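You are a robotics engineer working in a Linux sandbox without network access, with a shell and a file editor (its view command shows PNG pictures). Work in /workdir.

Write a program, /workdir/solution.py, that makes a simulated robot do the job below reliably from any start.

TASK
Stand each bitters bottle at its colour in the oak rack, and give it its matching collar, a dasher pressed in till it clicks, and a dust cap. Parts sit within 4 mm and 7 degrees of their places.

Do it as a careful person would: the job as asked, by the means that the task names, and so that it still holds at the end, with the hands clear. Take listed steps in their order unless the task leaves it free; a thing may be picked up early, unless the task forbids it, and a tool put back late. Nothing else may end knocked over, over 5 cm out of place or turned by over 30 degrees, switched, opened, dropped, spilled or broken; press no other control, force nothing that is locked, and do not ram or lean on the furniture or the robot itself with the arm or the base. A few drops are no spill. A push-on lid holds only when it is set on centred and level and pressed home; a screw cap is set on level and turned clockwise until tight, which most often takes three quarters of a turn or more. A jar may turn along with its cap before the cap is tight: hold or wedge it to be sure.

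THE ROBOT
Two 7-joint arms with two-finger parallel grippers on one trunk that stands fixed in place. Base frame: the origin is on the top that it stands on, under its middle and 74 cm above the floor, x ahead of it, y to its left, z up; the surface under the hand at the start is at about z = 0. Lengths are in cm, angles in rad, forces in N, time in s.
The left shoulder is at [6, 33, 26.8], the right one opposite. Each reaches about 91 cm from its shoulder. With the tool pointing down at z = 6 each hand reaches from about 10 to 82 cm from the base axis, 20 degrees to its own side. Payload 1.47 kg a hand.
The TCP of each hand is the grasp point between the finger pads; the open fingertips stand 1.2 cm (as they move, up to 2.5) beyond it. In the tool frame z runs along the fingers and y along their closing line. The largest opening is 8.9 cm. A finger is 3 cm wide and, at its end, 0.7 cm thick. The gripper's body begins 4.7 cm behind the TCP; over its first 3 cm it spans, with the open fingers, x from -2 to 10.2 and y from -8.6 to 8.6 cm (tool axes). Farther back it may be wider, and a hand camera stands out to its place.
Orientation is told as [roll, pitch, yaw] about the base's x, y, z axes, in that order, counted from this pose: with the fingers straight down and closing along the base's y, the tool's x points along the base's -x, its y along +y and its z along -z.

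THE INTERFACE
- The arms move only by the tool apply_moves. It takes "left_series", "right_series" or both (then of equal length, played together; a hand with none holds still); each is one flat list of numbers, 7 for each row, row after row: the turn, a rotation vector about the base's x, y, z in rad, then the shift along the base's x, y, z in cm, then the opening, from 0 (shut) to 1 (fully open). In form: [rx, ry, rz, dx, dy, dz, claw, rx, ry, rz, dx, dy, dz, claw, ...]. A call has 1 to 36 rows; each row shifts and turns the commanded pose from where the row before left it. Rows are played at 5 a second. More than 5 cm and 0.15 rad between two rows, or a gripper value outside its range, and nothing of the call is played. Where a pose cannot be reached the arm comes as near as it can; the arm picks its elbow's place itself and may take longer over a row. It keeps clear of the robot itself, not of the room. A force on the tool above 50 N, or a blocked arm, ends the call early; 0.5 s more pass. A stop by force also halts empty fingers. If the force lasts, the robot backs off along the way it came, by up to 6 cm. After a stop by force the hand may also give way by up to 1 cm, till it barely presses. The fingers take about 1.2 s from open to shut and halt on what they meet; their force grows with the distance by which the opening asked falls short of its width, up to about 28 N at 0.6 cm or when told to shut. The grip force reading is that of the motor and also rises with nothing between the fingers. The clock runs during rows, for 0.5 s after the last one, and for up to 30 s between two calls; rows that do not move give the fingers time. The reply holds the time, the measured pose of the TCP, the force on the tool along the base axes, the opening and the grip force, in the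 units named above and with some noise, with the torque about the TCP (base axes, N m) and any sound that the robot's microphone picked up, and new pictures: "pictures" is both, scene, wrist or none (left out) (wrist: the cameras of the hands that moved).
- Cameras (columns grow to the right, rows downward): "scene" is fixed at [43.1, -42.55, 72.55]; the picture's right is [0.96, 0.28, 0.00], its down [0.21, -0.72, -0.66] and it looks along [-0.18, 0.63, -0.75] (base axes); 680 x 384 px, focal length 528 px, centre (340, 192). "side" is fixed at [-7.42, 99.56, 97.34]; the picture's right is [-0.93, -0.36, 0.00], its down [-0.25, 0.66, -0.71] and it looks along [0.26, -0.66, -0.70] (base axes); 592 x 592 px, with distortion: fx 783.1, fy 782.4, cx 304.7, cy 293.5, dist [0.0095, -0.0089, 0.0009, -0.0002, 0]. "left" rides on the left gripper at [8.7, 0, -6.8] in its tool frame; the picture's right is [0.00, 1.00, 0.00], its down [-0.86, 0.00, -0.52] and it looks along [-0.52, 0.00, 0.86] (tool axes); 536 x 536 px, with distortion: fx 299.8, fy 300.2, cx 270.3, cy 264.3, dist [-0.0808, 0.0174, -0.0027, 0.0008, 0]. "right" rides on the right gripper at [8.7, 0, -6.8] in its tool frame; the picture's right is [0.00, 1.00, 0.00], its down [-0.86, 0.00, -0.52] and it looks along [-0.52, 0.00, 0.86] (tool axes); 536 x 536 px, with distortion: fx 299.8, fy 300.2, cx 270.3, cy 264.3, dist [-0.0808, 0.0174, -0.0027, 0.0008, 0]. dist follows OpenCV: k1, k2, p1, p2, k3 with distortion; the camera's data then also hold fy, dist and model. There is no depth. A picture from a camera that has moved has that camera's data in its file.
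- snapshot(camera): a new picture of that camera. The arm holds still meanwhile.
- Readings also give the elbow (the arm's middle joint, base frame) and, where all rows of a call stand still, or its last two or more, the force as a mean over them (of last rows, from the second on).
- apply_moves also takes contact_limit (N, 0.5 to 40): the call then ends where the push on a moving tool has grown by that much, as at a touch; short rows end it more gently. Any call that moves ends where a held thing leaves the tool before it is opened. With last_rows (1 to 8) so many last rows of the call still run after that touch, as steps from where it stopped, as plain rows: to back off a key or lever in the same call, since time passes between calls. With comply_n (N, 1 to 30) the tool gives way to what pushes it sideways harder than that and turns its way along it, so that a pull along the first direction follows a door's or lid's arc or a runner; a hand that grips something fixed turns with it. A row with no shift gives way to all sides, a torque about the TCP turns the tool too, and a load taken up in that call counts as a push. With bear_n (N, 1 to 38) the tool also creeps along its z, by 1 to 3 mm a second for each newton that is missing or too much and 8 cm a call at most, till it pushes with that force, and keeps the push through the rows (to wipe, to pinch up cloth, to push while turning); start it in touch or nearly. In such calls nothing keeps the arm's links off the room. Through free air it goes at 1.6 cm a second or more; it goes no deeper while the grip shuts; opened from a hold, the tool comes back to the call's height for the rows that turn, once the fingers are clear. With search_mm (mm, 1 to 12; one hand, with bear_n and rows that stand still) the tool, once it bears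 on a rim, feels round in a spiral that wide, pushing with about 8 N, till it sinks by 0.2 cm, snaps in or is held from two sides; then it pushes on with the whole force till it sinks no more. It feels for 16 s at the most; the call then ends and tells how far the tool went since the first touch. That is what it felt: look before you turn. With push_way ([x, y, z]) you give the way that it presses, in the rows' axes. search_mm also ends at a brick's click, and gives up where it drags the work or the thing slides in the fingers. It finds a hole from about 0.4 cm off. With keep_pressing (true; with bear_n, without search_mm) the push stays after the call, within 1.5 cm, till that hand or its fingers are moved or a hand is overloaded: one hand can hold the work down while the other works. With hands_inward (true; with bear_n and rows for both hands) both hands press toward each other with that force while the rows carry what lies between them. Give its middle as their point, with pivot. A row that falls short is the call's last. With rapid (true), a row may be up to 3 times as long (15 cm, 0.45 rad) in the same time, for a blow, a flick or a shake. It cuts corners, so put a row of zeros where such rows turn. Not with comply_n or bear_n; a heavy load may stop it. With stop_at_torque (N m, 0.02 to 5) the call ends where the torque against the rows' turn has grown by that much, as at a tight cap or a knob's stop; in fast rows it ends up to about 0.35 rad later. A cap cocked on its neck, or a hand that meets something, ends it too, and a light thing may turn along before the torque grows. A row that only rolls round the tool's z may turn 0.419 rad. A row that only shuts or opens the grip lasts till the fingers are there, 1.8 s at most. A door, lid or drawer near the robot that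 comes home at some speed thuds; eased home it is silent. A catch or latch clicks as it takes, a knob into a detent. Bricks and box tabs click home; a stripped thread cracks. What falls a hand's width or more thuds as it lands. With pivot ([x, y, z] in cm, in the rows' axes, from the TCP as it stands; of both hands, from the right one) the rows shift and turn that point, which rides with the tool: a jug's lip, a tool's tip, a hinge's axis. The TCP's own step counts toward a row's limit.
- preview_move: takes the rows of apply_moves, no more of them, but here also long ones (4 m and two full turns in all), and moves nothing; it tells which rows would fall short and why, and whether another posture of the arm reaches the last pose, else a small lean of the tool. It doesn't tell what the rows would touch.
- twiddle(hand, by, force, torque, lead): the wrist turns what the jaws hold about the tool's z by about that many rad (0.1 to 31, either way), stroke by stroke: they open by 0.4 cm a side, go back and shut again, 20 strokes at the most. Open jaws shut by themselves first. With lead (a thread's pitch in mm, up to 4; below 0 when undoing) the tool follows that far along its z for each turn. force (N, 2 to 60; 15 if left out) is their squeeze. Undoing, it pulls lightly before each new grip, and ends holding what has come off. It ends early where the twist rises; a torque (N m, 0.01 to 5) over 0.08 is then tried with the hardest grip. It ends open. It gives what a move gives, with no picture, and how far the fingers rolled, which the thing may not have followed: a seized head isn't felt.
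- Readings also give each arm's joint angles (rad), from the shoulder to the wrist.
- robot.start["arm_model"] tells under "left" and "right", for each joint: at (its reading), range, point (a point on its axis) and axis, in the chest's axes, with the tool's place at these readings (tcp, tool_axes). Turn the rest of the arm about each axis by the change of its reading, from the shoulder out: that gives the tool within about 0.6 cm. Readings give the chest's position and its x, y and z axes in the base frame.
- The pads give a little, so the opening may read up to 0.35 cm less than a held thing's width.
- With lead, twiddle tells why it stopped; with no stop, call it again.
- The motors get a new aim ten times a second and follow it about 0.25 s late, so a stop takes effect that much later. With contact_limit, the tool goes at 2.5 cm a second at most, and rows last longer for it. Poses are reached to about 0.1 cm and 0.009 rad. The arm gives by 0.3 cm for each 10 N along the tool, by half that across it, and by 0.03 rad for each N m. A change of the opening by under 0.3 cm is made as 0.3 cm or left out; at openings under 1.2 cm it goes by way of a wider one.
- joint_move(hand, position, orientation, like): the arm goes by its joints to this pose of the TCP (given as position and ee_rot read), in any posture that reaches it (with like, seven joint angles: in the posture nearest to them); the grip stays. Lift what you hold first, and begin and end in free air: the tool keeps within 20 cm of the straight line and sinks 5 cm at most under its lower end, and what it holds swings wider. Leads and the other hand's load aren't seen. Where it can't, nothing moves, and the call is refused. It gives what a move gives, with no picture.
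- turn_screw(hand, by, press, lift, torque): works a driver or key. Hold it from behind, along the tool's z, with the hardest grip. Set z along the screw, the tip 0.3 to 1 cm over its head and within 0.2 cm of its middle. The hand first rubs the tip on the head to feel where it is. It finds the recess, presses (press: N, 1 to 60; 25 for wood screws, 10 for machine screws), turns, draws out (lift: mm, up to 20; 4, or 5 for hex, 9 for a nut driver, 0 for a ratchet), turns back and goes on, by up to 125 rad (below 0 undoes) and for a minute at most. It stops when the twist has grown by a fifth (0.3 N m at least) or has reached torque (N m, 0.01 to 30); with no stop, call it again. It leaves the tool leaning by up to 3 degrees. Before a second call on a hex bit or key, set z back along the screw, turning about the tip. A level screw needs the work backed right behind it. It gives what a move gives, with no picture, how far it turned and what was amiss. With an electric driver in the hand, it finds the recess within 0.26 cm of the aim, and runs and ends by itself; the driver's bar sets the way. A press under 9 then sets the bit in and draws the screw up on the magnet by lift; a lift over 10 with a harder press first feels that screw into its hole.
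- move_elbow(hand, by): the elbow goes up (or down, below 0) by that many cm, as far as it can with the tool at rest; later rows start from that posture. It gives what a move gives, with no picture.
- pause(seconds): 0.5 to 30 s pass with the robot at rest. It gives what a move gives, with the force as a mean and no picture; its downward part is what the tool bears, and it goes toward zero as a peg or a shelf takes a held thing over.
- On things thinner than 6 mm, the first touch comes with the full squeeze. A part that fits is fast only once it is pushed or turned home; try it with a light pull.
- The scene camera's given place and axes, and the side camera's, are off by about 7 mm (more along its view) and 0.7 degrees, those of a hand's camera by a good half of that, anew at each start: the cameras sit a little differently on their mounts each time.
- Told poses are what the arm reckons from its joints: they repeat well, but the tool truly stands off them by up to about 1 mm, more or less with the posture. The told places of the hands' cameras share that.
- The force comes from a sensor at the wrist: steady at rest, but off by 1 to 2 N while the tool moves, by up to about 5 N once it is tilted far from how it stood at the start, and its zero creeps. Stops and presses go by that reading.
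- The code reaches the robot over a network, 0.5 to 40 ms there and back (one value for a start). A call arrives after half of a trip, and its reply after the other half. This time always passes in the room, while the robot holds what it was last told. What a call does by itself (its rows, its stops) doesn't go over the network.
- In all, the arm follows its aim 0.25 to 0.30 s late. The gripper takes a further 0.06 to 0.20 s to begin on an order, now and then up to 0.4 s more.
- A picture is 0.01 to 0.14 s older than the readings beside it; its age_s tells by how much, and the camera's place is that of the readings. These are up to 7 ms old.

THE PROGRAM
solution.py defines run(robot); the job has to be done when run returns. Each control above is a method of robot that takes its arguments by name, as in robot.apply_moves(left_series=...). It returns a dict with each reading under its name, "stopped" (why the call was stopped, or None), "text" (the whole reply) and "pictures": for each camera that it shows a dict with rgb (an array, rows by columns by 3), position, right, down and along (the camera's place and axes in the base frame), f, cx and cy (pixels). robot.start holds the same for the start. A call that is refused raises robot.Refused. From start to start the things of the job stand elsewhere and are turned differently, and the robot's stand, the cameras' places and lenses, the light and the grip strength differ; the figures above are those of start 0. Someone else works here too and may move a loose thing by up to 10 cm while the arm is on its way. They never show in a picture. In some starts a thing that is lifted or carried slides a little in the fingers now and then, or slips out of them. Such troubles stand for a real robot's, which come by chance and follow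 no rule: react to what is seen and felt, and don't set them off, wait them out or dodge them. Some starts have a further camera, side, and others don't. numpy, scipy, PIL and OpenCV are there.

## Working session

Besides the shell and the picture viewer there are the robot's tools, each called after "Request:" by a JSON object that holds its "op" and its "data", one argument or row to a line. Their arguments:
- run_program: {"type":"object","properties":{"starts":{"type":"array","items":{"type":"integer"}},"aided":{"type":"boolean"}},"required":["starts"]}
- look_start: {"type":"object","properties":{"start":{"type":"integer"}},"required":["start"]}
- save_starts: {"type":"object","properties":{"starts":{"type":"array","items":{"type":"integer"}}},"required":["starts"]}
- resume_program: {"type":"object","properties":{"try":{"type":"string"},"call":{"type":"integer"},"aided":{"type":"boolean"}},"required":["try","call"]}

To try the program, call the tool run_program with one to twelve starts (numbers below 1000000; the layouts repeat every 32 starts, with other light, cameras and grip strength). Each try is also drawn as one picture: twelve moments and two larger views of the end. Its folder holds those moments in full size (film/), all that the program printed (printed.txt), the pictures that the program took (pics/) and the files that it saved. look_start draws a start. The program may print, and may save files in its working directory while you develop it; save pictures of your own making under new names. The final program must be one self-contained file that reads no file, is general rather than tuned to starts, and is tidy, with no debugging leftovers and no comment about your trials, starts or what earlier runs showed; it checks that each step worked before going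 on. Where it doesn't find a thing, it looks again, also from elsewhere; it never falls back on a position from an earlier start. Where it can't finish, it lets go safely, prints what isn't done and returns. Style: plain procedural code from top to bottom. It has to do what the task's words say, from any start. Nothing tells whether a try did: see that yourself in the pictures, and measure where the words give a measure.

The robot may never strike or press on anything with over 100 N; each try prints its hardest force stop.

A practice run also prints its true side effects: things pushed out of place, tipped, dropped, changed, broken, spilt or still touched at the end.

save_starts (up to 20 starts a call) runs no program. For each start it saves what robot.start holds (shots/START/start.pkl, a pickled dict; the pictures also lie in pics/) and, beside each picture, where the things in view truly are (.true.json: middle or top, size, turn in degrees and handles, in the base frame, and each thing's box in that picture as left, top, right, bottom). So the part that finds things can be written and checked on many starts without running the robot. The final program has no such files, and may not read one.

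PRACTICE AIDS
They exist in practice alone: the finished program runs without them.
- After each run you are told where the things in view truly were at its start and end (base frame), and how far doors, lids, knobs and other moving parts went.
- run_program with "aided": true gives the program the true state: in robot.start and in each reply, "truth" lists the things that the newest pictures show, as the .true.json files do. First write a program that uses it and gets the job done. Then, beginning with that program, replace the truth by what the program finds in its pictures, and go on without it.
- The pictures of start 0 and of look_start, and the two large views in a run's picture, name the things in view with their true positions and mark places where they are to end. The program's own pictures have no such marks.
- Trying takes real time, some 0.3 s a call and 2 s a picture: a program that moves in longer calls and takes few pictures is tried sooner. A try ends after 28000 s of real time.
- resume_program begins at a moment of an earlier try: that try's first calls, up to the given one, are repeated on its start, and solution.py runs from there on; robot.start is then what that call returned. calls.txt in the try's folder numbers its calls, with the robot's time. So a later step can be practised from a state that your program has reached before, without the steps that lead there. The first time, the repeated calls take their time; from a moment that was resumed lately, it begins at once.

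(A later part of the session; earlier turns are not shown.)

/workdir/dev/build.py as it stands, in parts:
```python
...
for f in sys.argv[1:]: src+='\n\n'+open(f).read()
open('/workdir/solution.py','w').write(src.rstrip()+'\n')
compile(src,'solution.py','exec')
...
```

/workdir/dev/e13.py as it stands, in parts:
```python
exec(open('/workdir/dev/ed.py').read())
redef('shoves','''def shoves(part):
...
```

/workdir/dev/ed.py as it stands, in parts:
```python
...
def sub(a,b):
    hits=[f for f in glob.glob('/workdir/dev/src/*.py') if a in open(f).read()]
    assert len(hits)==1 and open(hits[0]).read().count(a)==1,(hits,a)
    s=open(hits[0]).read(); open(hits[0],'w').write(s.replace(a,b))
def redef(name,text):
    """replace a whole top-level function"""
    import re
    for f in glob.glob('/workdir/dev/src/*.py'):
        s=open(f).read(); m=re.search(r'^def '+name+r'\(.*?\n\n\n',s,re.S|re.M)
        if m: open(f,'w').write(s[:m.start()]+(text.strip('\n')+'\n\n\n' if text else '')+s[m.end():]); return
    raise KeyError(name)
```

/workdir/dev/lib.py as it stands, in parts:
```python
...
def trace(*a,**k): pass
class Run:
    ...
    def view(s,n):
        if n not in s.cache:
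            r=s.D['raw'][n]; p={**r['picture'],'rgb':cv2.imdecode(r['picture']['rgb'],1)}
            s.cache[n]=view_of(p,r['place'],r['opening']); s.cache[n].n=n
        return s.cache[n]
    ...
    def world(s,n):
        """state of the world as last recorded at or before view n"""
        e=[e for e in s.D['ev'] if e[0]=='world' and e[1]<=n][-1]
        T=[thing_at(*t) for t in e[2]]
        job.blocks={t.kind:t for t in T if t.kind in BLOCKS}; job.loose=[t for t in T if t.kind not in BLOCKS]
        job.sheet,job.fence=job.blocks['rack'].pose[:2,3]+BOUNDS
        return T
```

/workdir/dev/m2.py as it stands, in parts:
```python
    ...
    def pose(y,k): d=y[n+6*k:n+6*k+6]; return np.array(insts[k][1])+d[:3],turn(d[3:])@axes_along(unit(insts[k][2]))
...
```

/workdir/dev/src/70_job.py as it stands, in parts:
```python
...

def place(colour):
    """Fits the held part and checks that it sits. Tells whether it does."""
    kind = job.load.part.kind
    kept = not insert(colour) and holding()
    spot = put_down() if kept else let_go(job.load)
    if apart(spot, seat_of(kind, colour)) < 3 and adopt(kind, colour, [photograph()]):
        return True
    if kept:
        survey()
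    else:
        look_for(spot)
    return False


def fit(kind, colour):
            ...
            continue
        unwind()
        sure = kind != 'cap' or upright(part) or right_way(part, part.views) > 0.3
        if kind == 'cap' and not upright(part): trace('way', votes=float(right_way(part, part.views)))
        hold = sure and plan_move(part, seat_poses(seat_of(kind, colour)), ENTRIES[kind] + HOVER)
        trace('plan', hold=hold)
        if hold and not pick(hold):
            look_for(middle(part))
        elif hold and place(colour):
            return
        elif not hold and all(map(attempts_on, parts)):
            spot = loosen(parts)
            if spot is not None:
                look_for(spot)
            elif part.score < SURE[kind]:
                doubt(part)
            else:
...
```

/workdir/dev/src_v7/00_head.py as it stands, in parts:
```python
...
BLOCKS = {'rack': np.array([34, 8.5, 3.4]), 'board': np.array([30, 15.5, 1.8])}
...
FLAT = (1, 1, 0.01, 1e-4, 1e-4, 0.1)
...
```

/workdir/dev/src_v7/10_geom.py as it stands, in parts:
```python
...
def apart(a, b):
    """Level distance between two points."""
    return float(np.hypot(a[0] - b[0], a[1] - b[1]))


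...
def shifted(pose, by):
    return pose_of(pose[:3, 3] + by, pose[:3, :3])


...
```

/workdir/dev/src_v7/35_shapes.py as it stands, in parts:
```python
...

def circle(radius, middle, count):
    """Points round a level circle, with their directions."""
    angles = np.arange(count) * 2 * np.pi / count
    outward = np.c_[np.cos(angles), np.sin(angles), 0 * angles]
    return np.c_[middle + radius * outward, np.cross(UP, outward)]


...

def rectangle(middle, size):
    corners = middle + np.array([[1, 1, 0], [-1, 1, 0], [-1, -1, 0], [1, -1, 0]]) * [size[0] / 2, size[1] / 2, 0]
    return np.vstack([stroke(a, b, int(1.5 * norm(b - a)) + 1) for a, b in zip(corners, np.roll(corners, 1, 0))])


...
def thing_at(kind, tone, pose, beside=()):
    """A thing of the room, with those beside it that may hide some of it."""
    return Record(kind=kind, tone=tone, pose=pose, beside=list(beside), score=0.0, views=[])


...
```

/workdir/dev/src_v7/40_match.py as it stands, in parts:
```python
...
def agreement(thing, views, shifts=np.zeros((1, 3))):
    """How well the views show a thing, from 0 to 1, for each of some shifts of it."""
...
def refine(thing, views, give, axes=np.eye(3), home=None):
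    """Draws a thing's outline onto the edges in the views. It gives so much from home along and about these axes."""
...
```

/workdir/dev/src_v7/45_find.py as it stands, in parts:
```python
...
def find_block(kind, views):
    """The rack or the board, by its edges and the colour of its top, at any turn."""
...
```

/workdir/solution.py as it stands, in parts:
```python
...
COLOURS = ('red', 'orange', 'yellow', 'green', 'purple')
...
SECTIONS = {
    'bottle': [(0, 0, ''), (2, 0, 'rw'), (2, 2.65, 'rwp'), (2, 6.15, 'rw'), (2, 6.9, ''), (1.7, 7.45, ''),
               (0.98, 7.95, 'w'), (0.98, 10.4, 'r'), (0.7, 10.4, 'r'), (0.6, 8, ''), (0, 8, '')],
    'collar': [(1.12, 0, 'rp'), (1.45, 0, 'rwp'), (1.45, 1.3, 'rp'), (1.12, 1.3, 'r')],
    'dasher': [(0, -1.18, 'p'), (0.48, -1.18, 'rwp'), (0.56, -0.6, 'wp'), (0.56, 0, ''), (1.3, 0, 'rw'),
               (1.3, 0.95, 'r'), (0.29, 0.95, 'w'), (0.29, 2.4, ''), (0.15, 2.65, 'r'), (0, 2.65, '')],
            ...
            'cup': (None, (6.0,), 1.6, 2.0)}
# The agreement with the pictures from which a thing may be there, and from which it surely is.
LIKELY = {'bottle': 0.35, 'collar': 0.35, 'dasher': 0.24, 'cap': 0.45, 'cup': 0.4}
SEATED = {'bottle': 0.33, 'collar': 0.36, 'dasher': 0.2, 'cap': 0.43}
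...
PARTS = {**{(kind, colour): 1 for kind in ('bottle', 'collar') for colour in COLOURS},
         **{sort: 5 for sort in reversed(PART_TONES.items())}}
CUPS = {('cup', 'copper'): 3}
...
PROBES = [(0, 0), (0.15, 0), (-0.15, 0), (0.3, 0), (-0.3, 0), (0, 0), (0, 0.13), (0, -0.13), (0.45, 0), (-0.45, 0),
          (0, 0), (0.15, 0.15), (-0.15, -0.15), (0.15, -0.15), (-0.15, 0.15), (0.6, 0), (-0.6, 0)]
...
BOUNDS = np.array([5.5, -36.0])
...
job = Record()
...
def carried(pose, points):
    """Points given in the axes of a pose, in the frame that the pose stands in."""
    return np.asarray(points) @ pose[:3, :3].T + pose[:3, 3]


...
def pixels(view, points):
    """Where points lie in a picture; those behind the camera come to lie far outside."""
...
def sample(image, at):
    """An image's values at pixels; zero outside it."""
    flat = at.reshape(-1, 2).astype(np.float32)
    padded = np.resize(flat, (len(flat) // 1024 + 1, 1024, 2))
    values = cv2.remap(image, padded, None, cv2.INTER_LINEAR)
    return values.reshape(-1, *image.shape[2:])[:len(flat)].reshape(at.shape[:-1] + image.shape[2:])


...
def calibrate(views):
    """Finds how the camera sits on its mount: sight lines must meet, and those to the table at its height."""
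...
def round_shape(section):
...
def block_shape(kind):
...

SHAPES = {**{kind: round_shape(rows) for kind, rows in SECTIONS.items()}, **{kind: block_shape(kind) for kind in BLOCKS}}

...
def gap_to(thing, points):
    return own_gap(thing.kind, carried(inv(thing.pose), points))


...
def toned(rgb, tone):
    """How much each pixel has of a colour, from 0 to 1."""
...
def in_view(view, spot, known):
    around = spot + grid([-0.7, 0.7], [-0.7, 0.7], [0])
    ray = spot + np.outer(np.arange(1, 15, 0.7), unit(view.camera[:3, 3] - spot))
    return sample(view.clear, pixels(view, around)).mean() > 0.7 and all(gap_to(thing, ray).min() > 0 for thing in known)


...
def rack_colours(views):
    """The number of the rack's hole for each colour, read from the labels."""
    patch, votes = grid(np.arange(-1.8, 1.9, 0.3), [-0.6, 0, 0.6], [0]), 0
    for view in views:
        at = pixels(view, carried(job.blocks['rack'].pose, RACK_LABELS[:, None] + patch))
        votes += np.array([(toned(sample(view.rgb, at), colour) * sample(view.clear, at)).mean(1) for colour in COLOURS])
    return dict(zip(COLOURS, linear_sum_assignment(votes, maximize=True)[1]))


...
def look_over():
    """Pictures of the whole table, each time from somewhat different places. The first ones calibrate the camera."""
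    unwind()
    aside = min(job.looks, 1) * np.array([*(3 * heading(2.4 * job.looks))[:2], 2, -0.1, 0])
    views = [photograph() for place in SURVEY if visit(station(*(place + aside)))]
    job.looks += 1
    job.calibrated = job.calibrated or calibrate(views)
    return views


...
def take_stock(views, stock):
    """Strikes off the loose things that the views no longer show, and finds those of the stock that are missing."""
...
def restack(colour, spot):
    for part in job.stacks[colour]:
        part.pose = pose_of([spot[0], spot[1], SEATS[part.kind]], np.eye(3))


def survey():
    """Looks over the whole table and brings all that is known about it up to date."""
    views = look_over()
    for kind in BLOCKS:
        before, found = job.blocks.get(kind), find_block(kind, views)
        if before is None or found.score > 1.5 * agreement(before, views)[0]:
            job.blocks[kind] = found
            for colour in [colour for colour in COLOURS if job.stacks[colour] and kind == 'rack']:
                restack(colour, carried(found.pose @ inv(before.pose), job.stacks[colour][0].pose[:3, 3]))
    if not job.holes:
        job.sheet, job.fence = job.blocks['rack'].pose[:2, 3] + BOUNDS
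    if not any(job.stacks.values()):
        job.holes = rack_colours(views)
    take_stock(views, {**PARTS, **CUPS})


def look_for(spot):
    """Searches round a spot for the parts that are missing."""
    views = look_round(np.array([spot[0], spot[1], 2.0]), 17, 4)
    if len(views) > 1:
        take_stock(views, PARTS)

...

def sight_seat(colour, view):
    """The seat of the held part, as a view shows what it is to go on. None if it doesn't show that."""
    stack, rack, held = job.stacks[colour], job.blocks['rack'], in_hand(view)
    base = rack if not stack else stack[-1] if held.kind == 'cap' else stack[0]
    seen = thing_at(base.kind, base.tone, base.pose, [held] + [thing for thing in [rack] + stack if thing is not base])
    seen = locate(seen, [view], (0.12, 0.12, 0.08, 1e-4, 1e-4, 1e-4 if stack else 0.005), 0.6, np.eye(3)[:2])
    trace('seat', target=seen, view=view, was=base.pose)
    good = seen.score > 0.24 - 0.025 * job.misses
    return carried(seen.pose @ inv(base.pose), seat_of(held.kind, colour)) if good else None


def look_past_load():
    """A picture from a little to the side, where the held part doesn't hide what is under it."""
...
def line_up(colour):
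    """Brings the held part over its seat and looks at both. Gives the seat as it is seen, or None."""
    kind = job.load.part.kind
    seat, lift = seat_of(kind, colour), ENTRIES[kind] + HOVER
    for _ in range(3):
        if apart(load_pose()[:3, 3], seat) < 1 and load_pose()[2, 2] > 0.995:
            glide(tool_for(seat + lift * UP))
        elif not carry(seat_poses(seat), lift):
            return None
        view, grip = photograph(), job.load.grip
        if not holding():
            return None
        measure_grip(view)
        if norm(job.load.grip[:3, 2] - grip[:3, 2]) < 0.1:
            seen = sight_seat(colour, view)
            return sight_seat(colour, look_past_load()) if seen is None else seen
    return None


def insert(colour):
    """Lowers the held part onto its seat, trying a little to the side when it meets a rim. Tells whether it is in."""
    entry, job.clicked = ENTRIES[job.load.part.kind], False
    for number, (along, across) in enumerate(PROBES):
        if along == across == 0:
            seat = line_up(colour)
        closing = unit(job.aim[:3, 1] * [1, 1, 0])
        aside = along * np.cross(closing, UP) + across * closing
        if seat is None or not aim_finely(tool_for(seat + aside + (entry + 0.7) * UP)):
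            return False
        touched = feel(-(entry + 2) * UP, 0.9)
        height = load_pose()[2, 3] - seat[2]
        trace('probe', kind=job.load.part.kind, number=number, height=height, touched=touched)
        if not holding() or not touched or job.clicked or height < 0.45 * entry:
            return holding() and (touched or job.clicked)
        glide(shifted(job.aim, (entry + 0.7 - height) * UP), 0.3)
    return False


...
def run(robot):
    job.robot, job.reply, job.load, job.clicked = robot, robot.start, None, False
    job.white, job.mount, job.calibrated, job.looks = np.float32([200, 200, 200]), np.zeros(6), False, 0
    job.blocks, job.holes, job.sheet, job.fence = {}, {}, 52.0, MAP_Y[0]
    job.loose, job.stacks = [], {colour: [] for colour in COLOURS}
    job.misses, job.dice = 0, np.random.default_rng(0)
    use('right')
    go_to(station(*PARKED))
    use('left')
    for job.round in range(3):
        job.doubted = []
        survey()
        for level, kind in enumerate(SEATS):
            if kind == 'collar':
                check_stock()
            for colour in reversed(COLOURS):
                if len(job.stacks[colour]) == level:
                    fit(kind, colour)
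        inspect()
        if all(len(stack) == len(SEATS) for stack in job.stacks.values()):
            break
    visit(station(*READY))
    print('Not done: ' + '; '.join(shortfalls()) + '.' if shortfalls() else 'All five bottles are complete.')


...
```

View /workdir/runs/027_start112/film.png

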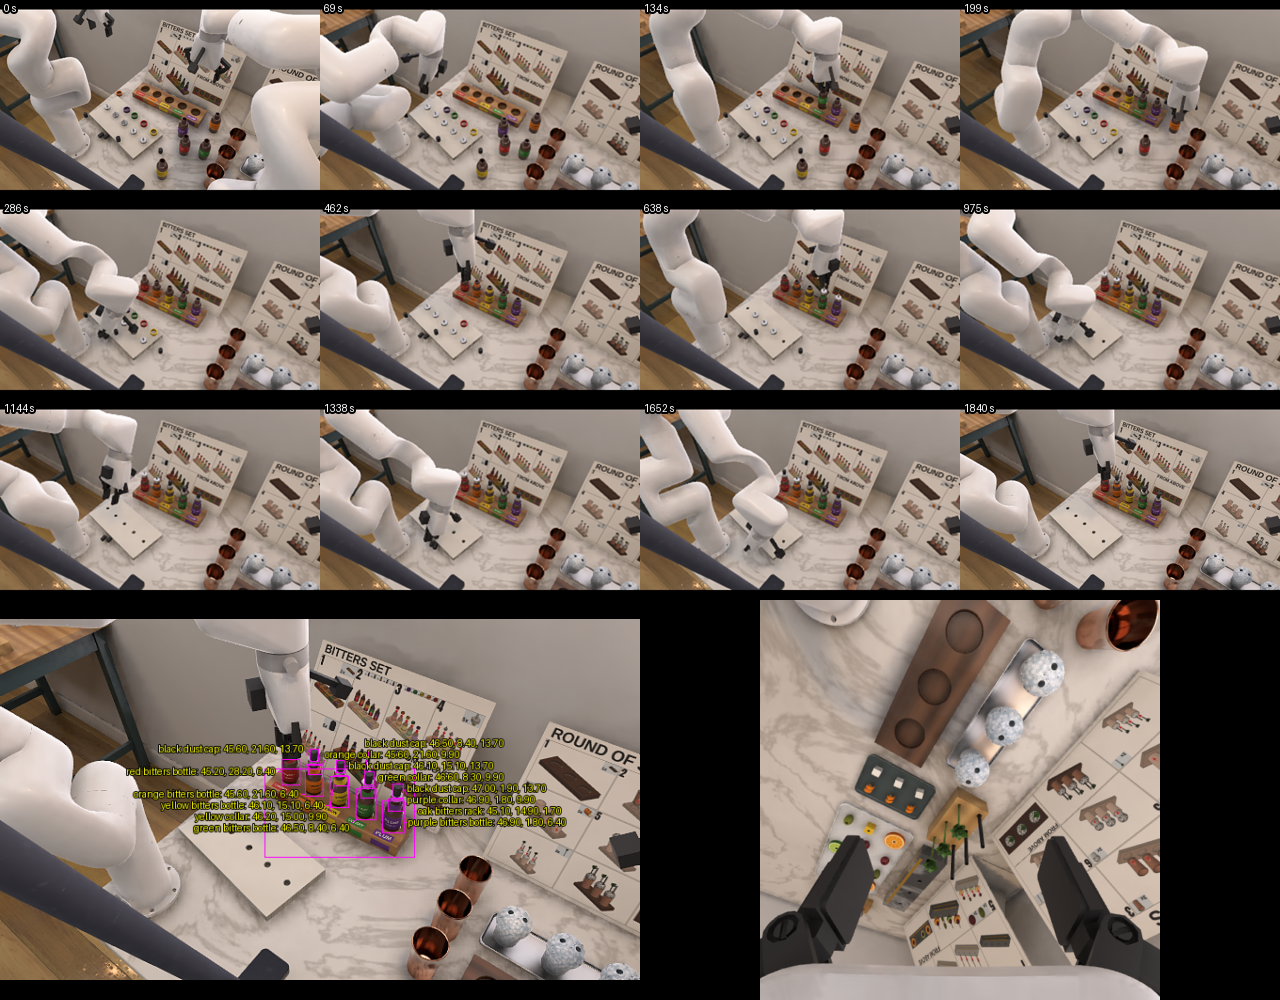

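```bash
cd /workdir/dev; grep -n "" ../runs/027_start112/trace.txt | sed -n '/^[0-9]*:\[920|/,$p' | grep -v "push force\|preview" | cut -d: -f2- | cut -c1-210 | sed 's#/black##g; s#wanted {[^}]*}##' | head -120
```

```text
[920|535] sits target=cap@[46.06,15.08,13.53]as0.72 d=[0.05,0.03,-0.12] r=[0.0,0.0,0.0]
[920|535] try kind=cap colour=orange attempt=0 part=cap@[15.27,27.46,0.7]a[-1.0,0.04,-0.0]s0.74
[920|535] examine views80-80 0s True cap@[15.27,27.46,0.7]a[-1.0,0.04,-0.0]s0.74
[920|535] way votes=1.57
[920|535] plan hold=None
[920|535] try kind=cap colour=orange attempt=1 part=cap@[16.27,25.28,0.7]a[1.0,-0.06,0.01]s0.70
[920|535] examine views80-80 0s True cap@[16.27,25.28,0.7]a[1.0,-0.06,0.01]s0.70
[920|535] way votes=0.00
[920|535] plan hold=False
[932|538] nudge at=[15.84,26.69,3.45] z=[-0.64,0.02,-0.76] x=[0.04,1.0,-0.0] way=[0.11,3.0,0.0]
[942|543] loosen views80-80 23s [15.27,27.46,0.7]
[961|555] look_for views80-84 19s  odd: cap@[16.3,25.34,0.71]a[0.99,-0.11,0.0]s0.66 cap@[15.17,26.54,0.83]a[-0.46,0.89,-0.02]s0.66
[961|555] try kind=cap colour=orange attempt=2 part=cap@[16.3,25.34,0.71]a[0.99,-0.11,0.0]s0.66
[961|555] examine views84-84 0s True cap@[16.3,25.34,0.71]a[0.99,-0.11,0.0]s0.66
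[961|555] way votes=0.00
[961|555] plan hold=False
[970|560] last target=cap@[15.27,26.24,0.83]a[-0.46,0.89,-0.02]s0.67 d=[0.1,-0.3,0.0] r=[0.0,0.0,0.0]
[979|566] pick views84-85 12s False cap@[15.17,26.38,0.82]a[-0.45,0.89,-0.05]s0.66 w3.07
[979|566] loosen views84-85 17s [15.17,26.38,0.82]
[996|578] look_for views85-89 16s  odd: cap@[16.29,25.26,0.72]a[1.0,-0.07,-0.0]s0.61 cap@[15.01,26.82,0.8]a[-0.99,0.15,-0.03]s0.75
[996|578] try kind=cap colour=orange attempt=3 part=cap@[15.01,26.82,0.8]a[-0.99,0.15,-0.03]s0.75
[1011|587] examine views89-92 14s True cap@[14.98,26.87,0.75]a[-1.0,0.02,-0.02]s0.65
[1011|587] way votes=1.42
[1011|587] plan hold=None
[1027|591] nudge at=[15.59,27.61,3.51] z=[-0.64,0.01,-0.76] x=[0.02,1.0,0.0] way=[-0.07,-3.0,0.0]
[1039|598] loosen views92-92 31s [14.98,26.87,0.75]
[1058|610] look_for views92-96 21s  odd: cap@[15.89,25.54,0.69]a[1.0,-0.05,-0.05]s0.48 cap@[16.0,23.53,0.78]a[1.0,-0.04,-0.04]s0.66
[1058|610] try kind=cap colour=orange attempt=4 part=cap@[16.0,23.53,0.78]a[1.0,-0.04,-0.04]s0.66
[1080|620] examine views96-99 22s True cap@[15.81,23.47,0.75]a[-1.0,0.02,0.06]s0.58
[1086|623]   jm [ 0.7 -0.6 -0.1  2.4 -0.   1.4  0. ]
[1087|623] way votes=0.53
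[1087|623] plan hold=None
[1091|624] loosen views99-99 6s None
[1091|624] try kind=cap colour=orange attempt=5 part=cap@[15.89,25.54,0.69]a[1.0,-0.05,-0.05]s0.48
[1109|633] examine views99-102 15s True cap@[15.08,25.55,0.77]a[1.0,0.01,-0.04]s0.60
[1109|633] way votes=0.00
[1109|633] plan hold=False
[1120|638] last target=cap@[14.68,25.55,0.77]a[1.0,0.01,-0.04]s0.40 d=[-0.4,0.0,0.0] r=[0.0,0.0,0.0]
[1127|643] pick views102-103 12s False cap@[14.85,25.58,0.75]a[1.0,-0.0,0.09]s0.60 w3.6
[1127|643] loosen views102-103 14s [14.85,25.58,0.75]
[1144|655] look_for views103-107 16s  odd: cap@[14.95,25.61,0.73]a[-1.0,0.0,-0.01]s0.79 cap@[16.07,23.35,0.83]a[1.0,0.01,-0.0]s0.66
[1144|655] try kind=cap colour=orange attempt=6 part=cap@[14.95,25.61,0.73]a[-1.0,0.0,-0.01]s0.79
[1162|664] examine views107-110 10s True cap@[14.93,25.57,0.74]a[-1.0,-0.02,-0.01]s0.71
[1162|664] way votes=1.49
[1162|664] plan hold=None
[1174|667] nudge at=[16.35,28.75,3.02] z=[-0.29,0.28,-0.91] x=[0.66,-0.63,-0.41] way=[-3.46,-3.61,0.0]
[1186|673] loosen views110-110 15s [14.93,25.57,0.74]
[1203|685] look_for views110-114 11s  odd: cap@[15.77,22.93,0.75]a[0.99,0.14,0.02]s0.62 cap@[14.86,23.91,0.81]a[-0.71,0.71,-0.04]s0.67
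[1203|685] try kind=cap colour=orange attempt=7 part=cap@[14.86,23.91,0.81]a[-0.71,0.71,-0.04]s0.67
[1228|695] examine views114-117 13s True cap@[14.98,24.35,0.83]a[0.95,0.3,0.08]s0.59
[1232|698]   jm [ 1.5 -0.8 -0.6  2.4 -0.4  1.5  0.4]
[1234|698] way votes=0.00
[1234|698] plan hold=False
[1242|701] nudge at=[15.39,27.71,3.04] z=[-0.36,0.19,-0.91] x=[0.81,-0.42,-0.41] way=[-2.29,-4.44,0.0]
[1254|707] loosen views117-117 14s [14.98,24.35,0.83]
[1271|719] look_for views117-121 11s  odd: cap@[15.26,22.59,0.74]a[0.99,0.14,-0.01]s0.46 cap@[15.27,21.07,0.72]a[-0.9,-0.43,0.01]s0.65
[1271|719] try kind=cap colour=orange attempt=8 part=cap@[15.27,21.07,0.72]a[-0.9,-0.43,0.01]s0.65
[1294|728] examine views121-124 12s True cap@[15.23,21.09,0.73]a[-0.92,-0.39,0.01]s0.58
[1294|728] way votes=0.54
[1294|728] plan hold=None
[1294|728] try kind=cap colour=orange attempt=9 part=cap@[15.26,22.59,0.74]a[0.99,0.14,-0.01]s0.46
[1314|738] examine views124-127 10s True cap@[14.94,22.57,0.8]a[-0.94,-0.34,-0.02]s0.58
[1314|738] way votes=0.99
[1314|738] plan hold=None
[1326|741] nudge at=[15.26,26.03,3.07] z=[-0.37,0.17,-0.91] x=[0.83,-0.39,-0.41] way=[-2.12,-4.53,0.0]
[1338|747] loosen views127-127 16s [14.94,22.57,0.8]
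[1355|759] look_for views127-131 11s  odd: cap@[15.07,20.99,0.71]a[-0.9,-0.44,-0.0]s0.62 cap@[15.15,19.2,0.75]a[0.94,0.35,0.03]s0.58
[1355|759] try kind=cap colour=red attempt=0 part=cap@[15.07,20.99,0.71]a[-0.9,-0.44,-0.0]s0.62
[1355|759] examine views131-131 0s True cap@[15.07,20.99,0.71]a[-0.9,-0.44,-0.0]s0.62
[1355|759] way votes=0.22
[1355|759] plan hold=False
[1355|759] try kind=cap colour=red attempt=1 part=cap@[15.15,19.2,0.75]a[0.94,0.35,0.03]s0.58
[1383|769] examine views131-134 13s True cap@[15.01,19.1,0.8]a[0.92,0.4,0.05]s0.60
[1390|772]   jm [ 1.  -0.7 -0.3  2.4 -0.2  1.4  0.2]
[1391|772] way votes=0.00
[1391|772] plan hold=False
[1402|775] nudge at=[15.85,18.65,3.59] z=[-0.59,-0.26,-0.76] x=[0.4,-0.92,0.0] way=[-1.19,2.75,0.0]
[1413|782] loosen views134-134 16s [15.01,19.1,0.8]
[1431|794] look_for views134-138 11s  odd: cap@[14.57,20.8,0.71]a[-0.89,-0.46,0.02]s0.49 cap@[14.53,22.54,0.72]a[-0.9,-0.44,-0.01]s0.69
[1431|794] try kind=cap colour=red attempt=2 part=cap@[14.53,22.54,0.72]a[-0.9,-0.44,-0.01]s0.69
[1452|804] examine views138-141 11s True cap@[14.51,22.51,0.77]a[-0.9,-0.44,-0.02]s0.67
[1452|804] way votes=1.52
[1452|804] plan hold=None
[1464|809] last target=cap@[14.61,22.31,0.77]a[-0.9,-0.44,-0.02]s0.64 d=[0.1,-0.2,0.0] r=[0.0,0.0,0.0]
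[1474|814] pick views141-142 9s True cap@[14.52,22.51,0.77]a[-0.9,-0.44,-0.03]s0.67 w2.2
[1481|816] carry views142-142 6s True z[-0.01,-0.01,-1.0] x[0.71,0.71,-0.01]
[1487|819] put_down views142-142 10s [31.29,-0.22,0.79]
[1487|819] loosen views141-142 22s [31.29,-0.22,0.79]
[1511|831] look_for views142-146 12s  odd: cap@[14.57,20.8,0.71]a[-0.89,-0.46,0.02]s0.49 cap@[32.26,-0.83,0.76]a[0.69,-0.72,0.02]s0.74
[1511|831] try kind=cap colour=red attempt=3 part=cap@[32.26,-0.83,0.76]a[0.69,-0.72,0.02]s0.74
[1535|841] examine views146-149 11s True cap@[32.21,-0.81,0.74]a[0.71,-0.71,0.0]s0.80
[1540|844]   jm [ 1.3 -0.7 -0.5  2.4 -0.4  1.5  0.4]
[1541|844] way votes=2.51
[1541|846] plan hold=cost3.30 z[-0.18,0.18,-0.97] x[0.68,-0.68,-0.26] grip[-1.35,0.0,2.65][0.97,-0.0,-0.26] w1.7/3.1
[1548|849] last target=cap@[32.21,-0.81,0.74]a[0.71,-0.71,0.0]s0.80 d=[0.0,0.0,0.0] r=[0.0,0.0,0.0]
[1558|855] pick views149-150 8s True cap@[32.2,-0.82,0.74]a[0.71,-0.71,0.0]s0.80 w1.65
[1566|857] carry views150-150 6s True z[0.68,-0.68,-0.26] x[0.18,-0.18,0.97]
[1566|858] grip held=cap@[45.23,28.2,19.03]as0.59 d=[-0.23,-0.0,0.04] r=[-0.0,-1.0,-0.0]
[1566|858] seat target=dasher/cork@[45.17,28.26,12.32]as0.72 d=[-0.03,0.03,-0.02] r=[0.0,-0.0,0.0]
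[1573|862] probe kind=cap number=0 height=-0.03 touched=True
[1577|865] sits target=cap@[45.22,28.24,13.61]as0.60 d=[0.01,0.01,-0.04] r=[0.0,-0.0,0.0]
[1583|868]   jm [ 0.2 -0.6  0.3  2.4  0.2  1.4 -0.2]
[1601|877] sits target=cap@[45.25,28.24,13.63]as0.58 d=[0.05,0.01,-0.02] r=[0.0,0.0,0.0]
[1601|877] sits target=dasher/cork@[45.61,21.66,12.21]as0.68 d=[0.1,0.05,-0.12] r=[0.0,0.0,0.0]
[1601|877] sits target=cap@[46.16,15.07,13.59]as0.73 d=[0.15,0.03,-0.06] r=[-0.0,0.0,0.0]
[1601|877] sits target=cap@[46.56,8.36,13.6]as0.62 d=[0.08,-0.09,-0.05] r=[-0.0,0.0,0.0]
[1601|877] sits target=cap@[46.99,1.83,13.57]as0.73 d=[0.06,-0.03,-0.08] r=[-0.0,0.0,0.0]
[1601|877] inspect views152-155 11s  odd: cap@[14.57,20.8,0.71]a[-0.89,-0.46,0.02]s0.49
[1639|907] survey views155-165 26s  odd: cap@[14.47,20.26,0.73]a[-0.9,-0.42,0.03]s0.75
[1668|916] examine views165-168 14s True cap@[14.53,20.26,0.79]a[-0.9,-0.43,-0.01]s0.71
[1674|919]   jm [ 1.4 -0.8 -0.6  2.4 -0.4  1.5  0.4]
[1693|928] sits target=cap@[45.78,21.92,13.66]as0.06 d=[0.28,0.31,0.01] r=[-0.0,-0.0,0.0]
[1693|928] try kind=cap colour=orange attempt=0 part=cap@[14.53,20.26,0.79]a[-0.9,-0.43,-0.01]s0.71
[1693|928] examine views171-171 0s True cap@[14.53,20.26,0.79]a[-0.9,-0.43,-0.01]s0.71
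[1693|928] way votes=1.60
[1693|928] plan hold=None
[1701|933] last target=cap@[14.53,20.26,0.79]a[-0.9,-0.43,-0.01]s0.69 d=[0.0,0.0,0.0] r=[0.0,0.0,0.0]
[1710|938] pick views171-172 9s True cap@[14.52,20.27,0.79]a[-0.9,-0.43,-0.01]s0.71 w1.59
[1717|940] carry views172-172 6s True z[0.09,0.09,-0.99] x[0.71,-0.71,0.0]
[1724|943] put_down views172-172 11s [31.34,-0.42,0.75]
```

```bash
cd /workdir/dev; cp -r src src_v8; cat lib.py; cat ed.py; ls ../runs | wc -l; ls ../runs | tail -50 | tr '\n' ' '; nproc
```

```text
import glob,pickle,json,time,sys,os
exec(''.join(open(f).read() for f in sorted(glob.glob('/workdir/dev/src/*.py'))))
np.set_printoptions(precision=3,suppress=True,linewidth=200)
def reset():
    job.white=np.float32([200,200,200]); job.mount=np.zeros(6); job.hand='left'; job.base=BASES['left']; job.holes={}; job.fence=-28; job.aim=station(*READY); job.claw=1; job.reply={'left_joint angles':[0]*7,'left_grip_width':3.0}
def old_views(run,hand='left'):
    st,log=pickle.load(open(f'/workdir/runs/{run}/log.pkl','rb'))
    return [view_of(hand,(e[2] if len(e)>2 else e[1])['pictures'][hand],e[1][hand+'_position'],e[1][hand+'_grip_width']) for e in log if e[0]==hand]
def truth_of(start):
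    return json.load(open(f'/workdir/shots/{start%32}/pics/000_scene.true.json'))['things']
def u8(rgb): return (rgb[...,::-1]*200).clip(0,255).astype(np.uint8)
def tile(ims,cols,out='/workdir/dev/a.png'):
    ims=[i if i.ndim==3 else cv2.cvtColor(i,cv2.COLOR_GRAY2BGR) for i in ims]
    h=max(i.shape[0] for i in ims);w=max(i.shape[1] for i in ims)
    M=np.zeros(((len(ims)+cols-1)//cols*h,cols*w,3),np.uint8)
    for i,im in enumerate(ims): M[i//cols*h:i//cols*h+im.shape[0],i%cols*w:i%cols*w+im.shape[1]]=im
    cv2.imwrite(out,M)
RUNS={0:'008_start0',3:'006_start3',28:'006_start28',35:'007_start35',40:'007_start40'}
def draw(view,things,scale=1,crop=None,size=300):
    if crop is not None:
        c=pixels(view,crop[0]); s=size/2/(crop[1]*300/norm(view.camera[:3,3]-crop[0])); o=size/2-s*c; sz=(size,size)
    else: s=scale; o=np.zeros(2); sz=(int(536*s),)*2
    im=cv2.warpAffine(u8(view.rgb),np.array([[s,0,o[0]],[0,s,o[1]]]),sz,flags=cv2.INTER_CUBIC)
    for t in things:
        for a in pixels(view,outline(t,view)[0])*s+o: cv2.circle(im,(int(round(a[0])),int(round(a[1]))),0 if crop is None else 1,(255,255,0),-1)
    return im
def vs_truth(t,T):
    c=middle(t); m=[x for x in T if t.kind in x['name'].split()[-1] and (t.tone not in COLOURS or t.tone in x['name'])]
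    s=f'{t.kind:6s} {t.tone:6s} {c.round(2)} tilt {np.degrees(np.arccos(t.pose[2,2].clip(-1,1))):.0f} sc {t.score:.2f}'
    if m:
        x=min(m,key=lambda x:norm(c-x['centre'])); e=c-x['centre']; s+=f" err {e.round(2)} T{x['tilt']}"+(' BAD' if norm(e)>.3 else '')
    return s
def sub(p,a,b):
    p='/workdir/dev/src/'+p; s=open(p).read(); assert s.count(a)==1,(p,s.count(a),a); open(p,'w').write(s.replace(a,b))
def trace(*a,**k): pass
class Run:
    def __init__(s,name):
        s.D=pickle.load(open(glob.glob(f'/workdir/runs/{name}/log.pkl')[-1],'rb')); reset(); m=s.D['mount']; job.mount=m['left'] if isinstance(m,dict) else m; s.cache={}
        job.load=None; job.misses=0; job.stuck=[]; job.dice=np.random.default_rng(0); job.doubted=[]; job.round=0; job.stacks={c:[] for c in COLOURS}; job.loose=[]; job.blocks={}; job.sheet=52
    def view(s,n):
        if n not in s.cache:
            r=s.D['raw'][n]; p={**r['picture'],'rgb':cv2.imdecode(r['picture']['rgb'],1)}
            s.cache[n]=view_of(p,r['place'],r['opening']); s.cache[n].n=n
        return s.cache[n]
    def views(s,a,b): return [s.view(n) for n in range(a,b)]
    def truth(s,n): return s.D['raw'][n]['truth']
    def world(s,n):
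        """state of the world as last recorded at or before view n"""
        e=[e for e in s.D['ev'] if e[0]=='world' and e[1]<=n][-1]
        T=[thing_at(*t) for t in e[2]]
        job.blocks={t.kind:t for t in T if t.kind in BLOCKS}; job.loose=[t for t in T if t.kind not in BLOCKS]
        job.sheet,job.fence=job.blocks['rack'].pose[:2,3]+BOUNDS
        return T
import glob
def sub(a,b):
    hits=[f for f in glob.glob('/workdir/dev/src/*.py') if a in open(f).read()]
    assert len(hits)==1 and open(hits[0]).read().count(a)==1,(hits,a)
    s=open(hits[0]).read(); open(hits[0],'w').write(s.replace(a,b))
def redef(name,text):
    """replace a whole top-level function"""
    import re
    for f in glob.glob('/workdir/dev/src/*.py'):
        s=open(f).read(); m=re.search(r'^def '+name+r'\(.*?\n\n\n',s,re.S|re.M)
        if m: open(f,'w').write(s[:m.start()]+(text.strip('\n')+'\n\n\n' if text else '')+s[m.end():]); return
    raise KeyError(name)
76
016_start48 016_start55 016_start60 017_start11 017_start12 017_start4 017_start48 017_start60 017_start9 018_start10 018_start13 018_start15 018_start17 018_start18 018_start19 018_start5 018_start7 018_start80 018_start92 019_start13 019_start20 019_start21 019_start22 019_start25 019_start26 019_start27 019_start29 019_start30 019_start31 020_start21 021_start21 022_start21 023_start21 023_start3 023_start9 024_start21 024_start3 024_start5 024_start9 025_start3 026_start112 026_start124 026_start144 026_start21 026_start58 026_start61 027_start112 027_start156 027_start176 027_start208 2
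```

```bash
cd /workdir/dev; cat > t44.py <<'EOF'
exec(open('/workdir/dev/lib.py').read())
for path in sorted(glob.glob('/workdir/runs/01[89]_*')+glob.glob('/workdir/runs/02[67]_*')):
    name=path.split('/')[-1]
    R=Run(name); e=[e for e in R.D['ev'] if e[0]=='world'][0]
    views=R.views(0,e[1]); s=name+f' n{len(views)}'
    for kind in BLOCKS:
        b=find_block(kind,views); s+=f' {kind} {b.score:.2f}'
        # the same block at wrong places
        wrong=[]
        for d in ((3,0),(0,3),(-2,2),(1,0),(0,1),(-12,0),(0,-20)):
            w=thing_at(kind,'oak',shifted(b.pose,[*d,0])); wrong.append(refine(w,views,FLAT).score if max(map(abs,d))>1.5 else float(agreement(w,views)[0]))
        s+=' wrong '+str(np.round(wrong,2))
    print(s,flush=True)
EOF
timeout 560 python3 t44.py
```

```text
018_start10 n10 rack 0.84 wrong [0.07 0.24 0.07 0.18 0.35 0.06 0.07] board 0.79 wrong [0.32 0.55 0.   0.34 0.54 0.06 0.18]
018_start13 n10 rack 0.80 wrong [0.1  0.23 0.08 0.18 0.36 0.07 0.4 ] board 0.81 wrong [0.34 0.52 0.02 0.3  0.57 0.04 0.28]
018_start15 n10 rack 0.83 wrong [0.08 0.23 0.07 0.18 0.36 0.07 0.37] board 0.81 wrong [ 0.29  0.58 -0.01  0.26  0.58  0.11  0.06]
018_start17 n10 rack 0.84 wrong [0.07 0.24 0.1  0.18 0.35 0.01 0.05] board 0.85 wrong [ 0.29  0.53 -0.04  0.28  0.61  0.02  0.07]
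018_start18 n10 rack 0.82 wrong [0.08 0.22 0.06 0.17 0.36 0.05 0.46] board 0.76 wrong [0.23 0.46 0.03 0.31 0.52 0.08 0.24]
018_start19 n10 rack 0.84 wrong [0.08 0.23 0.04 0.18 0.36 0.03 0.23] board 0.82 wrong [0.25 0.56 0.01 0.24 0.59 0.07 0.26]
018_start5 n10 rack 0.86 wrong [0.09 0.25 0.07 0.19 0.38 0.05 0.2 ] board 0.85 wrong [ 0.31  0.55 -0.06  0.3   0.61  0.07  0.3 ]
018_start7 n10 rack 0.85 wrong [0.09 0.24 0.08 0.18 0.37 0.05 0.09] board 0.87 wrong [0.36 0.54 0.03 0.32 0.6  0.09 0.25]
018_start80 n10 rack 0.84 wrong [ 0.08  0.23  0.06  0.18  0.36 -0.    0.11] board 0.83 wrong [ 0.09  0.07 -0.02  0.27  0.41  0.    0.04]
018_start92 n10 rack 0.82 wrong [0.07 0.22 0.06 0.18 0.36 0.02 0.23] board 0.71 wrong [0.2  0.47 0.06 0.31 0.5  0.08 0.15]
019_start13 n10 rack 0.82 wrong [0.1  0.23 0.07 0.17 0.36 0.06 0.41] board 0.82 wrong [0.34 0.53 0.02 0.3  0.57 0.04 0.28]
019_start20 n10 rack 0.81 wrong [0.09 0.22 0.07 0.23 0.36 0.04 0.55] board 0.73 wrong [0.24 0.4  0.03 0.3  0.48 0.08 0.22]
019_start21 n10 rack 0.84 wrong [0.08 0.24 0.07 0.2  0.37 0.05 0.54] board 0.82 wrong [0.37 0.46 0.03 0.29 0.57 0.06 0.25]
019_start22 n10 rack 0.84 wrong [0.11 0.25 0.06 0.18 0.37 0.05 0.43] board 0.87 wrong [ 0.4   0.54 -0.01  0.31  0.62  0.08  0.27]
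019_start25 n10 rack 0.83 wrong [0.09 0.24 0.08 0.2  0.37 0.03 0.48] board 0.68 wrong [0.35 0.37 0.05 0.3  0.47 0.07 0.23]
019_start26 n10 rack 0.83 wrong [0.08 0.23 0.05 0.2  0.37 0.03 0.28] board 0.85 wrong [ 0.29  0.56 -0.01  0.28  0.61  0.08  0.26]
019_start27 n10 rack 0.85 wrong [0.09 0.24 0.05 0.19 0.35 0.07 0.17] board 0.88 wrong [ 0.37  0.56 -0.04  0.34  0.62  0.04  0.25]
019_start29 n10 rack 0.85 wrong [0.09 0.24 0.04 0.18 0.37 0.02 0.45] board 0.84 wrong [0.39 0.54 0.   0.28 0.57 0.05 0.22]
019_start30 n10 rack 0.82 wrong [0.08 0.22 0.07 0.19 0.35 0.07 0.43] board 0.86 wrong [ 0.28  0.53 -0.01  0.35  0.58  0.05  0.25]
019_start31 n10 rack 0.83 wrong [0.07 0.23 0.07 0.17 0.36 0.05 0.21] board 0.78 wrong [0.25 0.5  0.03 0.36 0.52 0.03 0.21]
026_start112 n10 rack 0.83 wrong [ 0.07  0.24  0.06  0.19  0.37 -0.    0.11] board 0.82 wrong [ 0.08  0.07 -0.03  0.26  0.41  0.    0.03]
026_start124 n10 rack 0.82 wrong [0.07 0.22 0.07 0.19 0.36 0.02 0.23] board 0.70 wrong [0.22 0.46 0.07 0.31 0.5  0.06 0.15]
026_start144 n10 rack 0.81 wrong [ 0.08  0.22  0.06  0.2   0.35 -0.    0.11] board 0.79 wrong [ 0.09  0.07 -0.03  0.28  0.44  0.    0.03]
026_start21 n10 rack 0.84 wrong [0.08 0.23 0.07 0.2  0.37 0.05 0.54] board 0.82 wrong [0.37 0.46 0.03 0.29 0.57 0.06 0.25]
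026_start58 n10 rack 0.83 wrong [0.08 0.23 0.04 0.19 0.36 0.03 0.33] board 0.85 wrong [ 0.29  0.54 -0.01  0.29  0.6   0.08  0.27]
026_start61 n10 rack 0.84 wrong [0.09 0.24 0.05 0.2  0.37 0.02 0.45] board 0.83 wrong [ 0.39  0.53 -0.01  0.27  0.56  0.04  0.23]
027_start112 n10 rack 0.83 wrong [ 0.07  0.24  0.06  0.19  0.36 -0.    0.11] board 0.81 wrong [ 0.08  0.06 -0.02  0.27  0.41  0.    0.03]
027_start156 n10 rack 0.85 wrong [0.08 0.25 0.08 0.17 0.37 0.02 0.21] board 0.74 wrong [0.22 0.49 0.07 0.32 0.53 0.07 0.16]
027_start176 n10 rack 0.83 wrong [0.08 0.23 0.06 0.18 0.35 0.   0.1 ] board 0.81 wrong [ 0.09  0.07 -0.03  0.28  0.36  0.    0.03]
027_start208 n10 rack 0.83 wrong [0.09 0.23 0.06 0.18 0.35 0.   0.09] board 0.82 wrong [ 0.09  0.08 -0.02  0.27  0.4   0.01  0.04]
```

```bash
cd /workdir/dev; cat > e14.py <<'EOF'
exec(open('/workdir/dev/ed.py').read())
sub("LIKELY = {'bottle': 0.35, 'collar': 0.35, 'dasher': 0.24, 'cap': 0.45, 'cup': 0.4}",
    "LIKELY = {'bottle': 0.35, 'collar': 0.35, 'dasher': 0.24, 'cap': 0.45, 'cup': 0.4, 'rack': 0.58, 'board': 0.42}")
sub("""# The agreement with the pictures from which a thing may be there, and from which it surely is.""",
    """# The agreement with the pictures from which a thing may be there, sits on its seat, and surely is there.""")
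sub("    job.calibrated = job.calibrated or calibrate(views)\n",
    "    job.calibrated = job.calibrated or (len(views) > 2 and calibrate(views))\n")
redef('survey','''
def survey():
    """Looks over the whole table and brings all that is known about it up to date. Tells whether it could."""
    views = look_over()
    if len(views) < 3:
        return False
    for kind in BLOCKS:
        before, found = job.blocks.get(kind), find_block(kind, views)
        if found.score > (agreement(before, views)[0] + 0.2 if before else LIKELY[kind]):
            job.blocks[kind] = found
            for colour in [colour for colour in COLOURS if job.stacks[colour] and kind == 'rack']:
                restack(colour, carried(found.pose @ inv(before.pose), job.stacks[colour][0].pose[:3, 3]))
    if len(job.blocks) < len(BLOCKS):
        return False
    if not job.holes:
        job.sheet, job.fence = job.blocks['rack'].pose[:2, 3] + BOUNDS
    if not any(job.stacks.values()):
        job.holes = rack_colours(views)
    take_stock(views, {**PARTS, **CUPS})
    return True
''')
sub("""        job.doubted = []
        survey()
""","""        job.doubted = []
        if not any(survey() for _ in range(3)):
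            break
""")
sub("def sight_seat(colour, view):\n    \"\"\"The seat of the held part, as a view shows what it is to go on. None if it doesn't show that.\"\"\"",
    "def sight_seat(colour, view, least):\n    \"\"\"The seat of the held part, as a view shows what it is to go on. None if it doesn't show that well enough.\"\"\"")
sub("    good = seen.score > 0.24 - 0.025 * job.misses\n","    good = seen.score > least * (1 - 0.1 * job.misses)\n")
sub("""            seen = sight_seat(colour, view)
            return sight_seat(colour, look_past_load()) if seen is None else seen""",
"""            seen = sight_seat(colour, view, 0.24)
            return sight_seat(colour, look_past_load(), 0.18) if seen is None else seen""")
sub("SHAPES = {**{kind: round_shape(rows) for kind, rows in SECTIONS.items()}, **{kind: block_shape(kind) for kind in BLOCKS}}",
    "SHAPES = {kind: block_shape(kind) if kind in BLOCKS else round_shape(SECTIONS[kind]) for kind in [*SECTIONS, *BLOCKS]}")
sub("""    return sample(view.clear, pixels(view, around)).mean() > 0.7 and all(gap_to(thing, ray).min() > 0 for thing in known)""",
"""    in_picture = sample(view.clear, pixels(view, around)).mean() > 0.7
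    return in_picture and all(gap_to(thing, ray).min() > 0 for thing in known)""")
sub("""        votes += np.array([(toned(sample(view.rgb, at), colour) * sample(view.clear, at)).mean(1) for colour in COLOURS])""",
"""        rgb, seen = sample(view.rgb, at), sample(view.clear, at)
        votes += np.array([(toned(rgb, colour) * seen).mean(1) for colour in COLOURS])""")
EOF
python3 e14.py
cat > final.py <<'EOF'
#!/usr/bin/env python3
import glob,re,ast,builtins
src=''.join(open(f).read() for f in sorted(glob.glob('/workdir/dev/src/*.py')))
src=''.join(l for l in src.splitlines(True) if not re.search(r'\btrace\(',l))
a="for number, (along, across) in enumerate(PROBES):"; assert a in src
src=src.replace(a,"for along, across in PROBES:").rstrip()+'\n'
tree=ast.parse(src)
open('/workdir/solution.py','w').write(src)
print(len(src.splitlines()),'lines')
for n,l in enumerate(src.splitlines(),1):
    if len(l)>120 or l!=l.rstrip(): print('LONG',n,len(l),l)
loads=[n.id for n in ast.walk(tree) if isinstance(n,ast.Name) and isinstance(n.ctx,ast.Load)]
top=[]
for n in tree.body:
    if isinstance(n,ast.FunctionDef): top.append(n.name)
    elif isinstance(n,ast.Assign): top+=[m.id for t in n.targets for m in ast.walk(t) if isinstance(m,ast.Name)]
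    elif isinstance(n,(ast.Import,ast.ImportFrom)): top+=[a.asname or a.name for a in n.names]
print('unused top',[t for t in top if t not in loads],'twice',[t for t in set(top) if top.count(t)>1])
for f in tree.body:
    if isinstance(f,ast.FunctionDef):
        st={n.id for n in ast.walk(f) if isinstance(n,ast.Name) and isinstance(n.ctx,ast.Store)}|{n.arg for n in ast.walk(f) if isinstance(n,ast.arg)}|{n.name for n in ast.walk(f) if isinstance(n,ast.FunctionDef) and n is not f}
        ld={n.id for n in ast.walk(f) if isinstance(n,ast.Name) and isinstance(n.ctx,ast.Load)}
        un=st-ld-{'_'}; ud={x for x in ld-st-set(top) if not hasattr(builtins,x)}; sh=st&set(top)
        if un or ud or sh: print(f.name,'unused',un or '','undefined',ud or '','shadows',sh or '')
EOF
python3 final.py; grep -n "start\b\|trial\|debug\|open(" /workdir/solution.py | grep "#\|\"\"\"\|open(" 
```

```text
1582 lines
unused top ['run'] twice []
pose_of unused  undefined  shadows {'place'}
view_of unused  undefined  shadows {'place'}
circle unused  undefined  shadows {'middle'}
rectangle unused  undefined  shadows {'middle'}
holds unused  undefined  shadows {'place'}
look_over unused  undefined  shadows {'place'}
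tool_for unused  undefined  shadows {'place'}
236:    """The poses of a way, one for each row, with a gentle start and stop."""
```

```bash
cd /workdir/dev; cat > e15.py <<'EOF'
exec(open('/workdir/dev/ed.py').read())
sub("def place(colour):","def install(colour):")
sub("elif hold and place(colour):","elif hold and install(colour):")
sub("def circle(radius, middle, count):","def circle(radius, centre, count):")
sub("np.c_[middle + radius * outward,","np.c_[centre + radius * outward,")
sub("def rectangle(middle, size):\n    corners = middle + ","def rectangle(centre, size):\n    corners = centre + ")
EOF
python3 e15.py; python3 final.py
cat > t45.py <<'EOF'
exec(open('/workdir/dev/lib.py').read())
import re
for path in sorted(glob.glob('/workdir/runs/01[89]_*')+glob.glob('/workdir/runs/02*')):
    name=path.split('/')[-1]
    try: sv=re.findall(r'\] survey views(\d+)-(\d+)',open(path+'/trace.txt').read())[1:]
    except Exception: continue
    if not sv: continue
    R=Run(name)
    for a,b in sv[:2]:
        a,b=int(a),int(b)
        if b-a<3: continue
        try: R.world(a)
        except Exception: continue
        views=R.views(a,b); s=name+f' v{a}-{b}'
        for kind in BLOCKS:
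            f=find_block(kind,views); o=job.blocks[kind]
            s+=f' {kind} new {f.score:.2f} old {agreement(o,views)[0]:.2f} off {apart(f.pose[:3,3],o.pose[:3,3]):.2f}'
        print(s,flush=True)
EOF
timeout 500 python3 t45.py
```

```text
1582 lines
unused top ['run'] twice []
018_start13 v146-156 rack new 0.45 old 0.41 off 0.14 board new 0.88 old 0.84 off 0.11
018_start13 v159-169 rack new 0.43 old 0.28 off 0.23 board new 0.87 old 0.75 off 0.21
018_start19 v30-40 rack new 0.56 old 0.56 off 0.01 board new 0.80 old 0.79 off 0.02
018_start5 v60-70 rack new 0.60 old 0.60 off 0.02 board new 0.87 old 0.87 off 0.01
019_start21 v78-88 rack new 0.59 old 0.59 off 0.04 board new 0.89 old 0.88 off 0.04
019_start21 v119-129 rack new 0.58 old 0.57 off 0.01 board new 0.90 old 0.90 off 0.02
019_start29 v22-32 rack new 0.65 old 0.65 off 0.02 board new 0.80 old 0.80 off 0.01
019_start29 v70-80 rack new 0.58 old 0.58 off 0.03 board new 0.87 old 0.87 off 0.01
023_start21 v24-34 rack new 0.82 old 0.81 off 0.03 board new 0.80 old 0.79 off 0.03
023_start21 v38-48 rack new 0.83 old 0.83 off 0.02 board new 0.81 old 0.81 off 0.03
023_start3 v26-36 rack new 0.76 old 0.60 off 0.19 board new 0.77 old 0.60 off 0.23
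024_start3 v42-52 rack new 0.60 old 0.59 off 0.03 board new 0.80 old 0.77 off 0.08
024_start5 v95-105 rack new 0.65 old 0.65 off 0.02 board new 0.85 old 0.85 off 0.00
026_start112 v95-105 rack new 0.57 old 0.57 off 0.02 board new 0.86 old 0.36 off 1.40
026_start112 v114-124 rack new 0.57 old 0.56 off 0.03 board new 0.86 old 0.86 off 0.01
026_start61 v61-71 rack new 0.57 old 0.58 off 0.02 board new 0.85 old 0.85 off 0.04
027_start112 v155-165 rack new 0.55 old 0.54 off 0.02 board new 0.85 old 0.85 off 0.02
```

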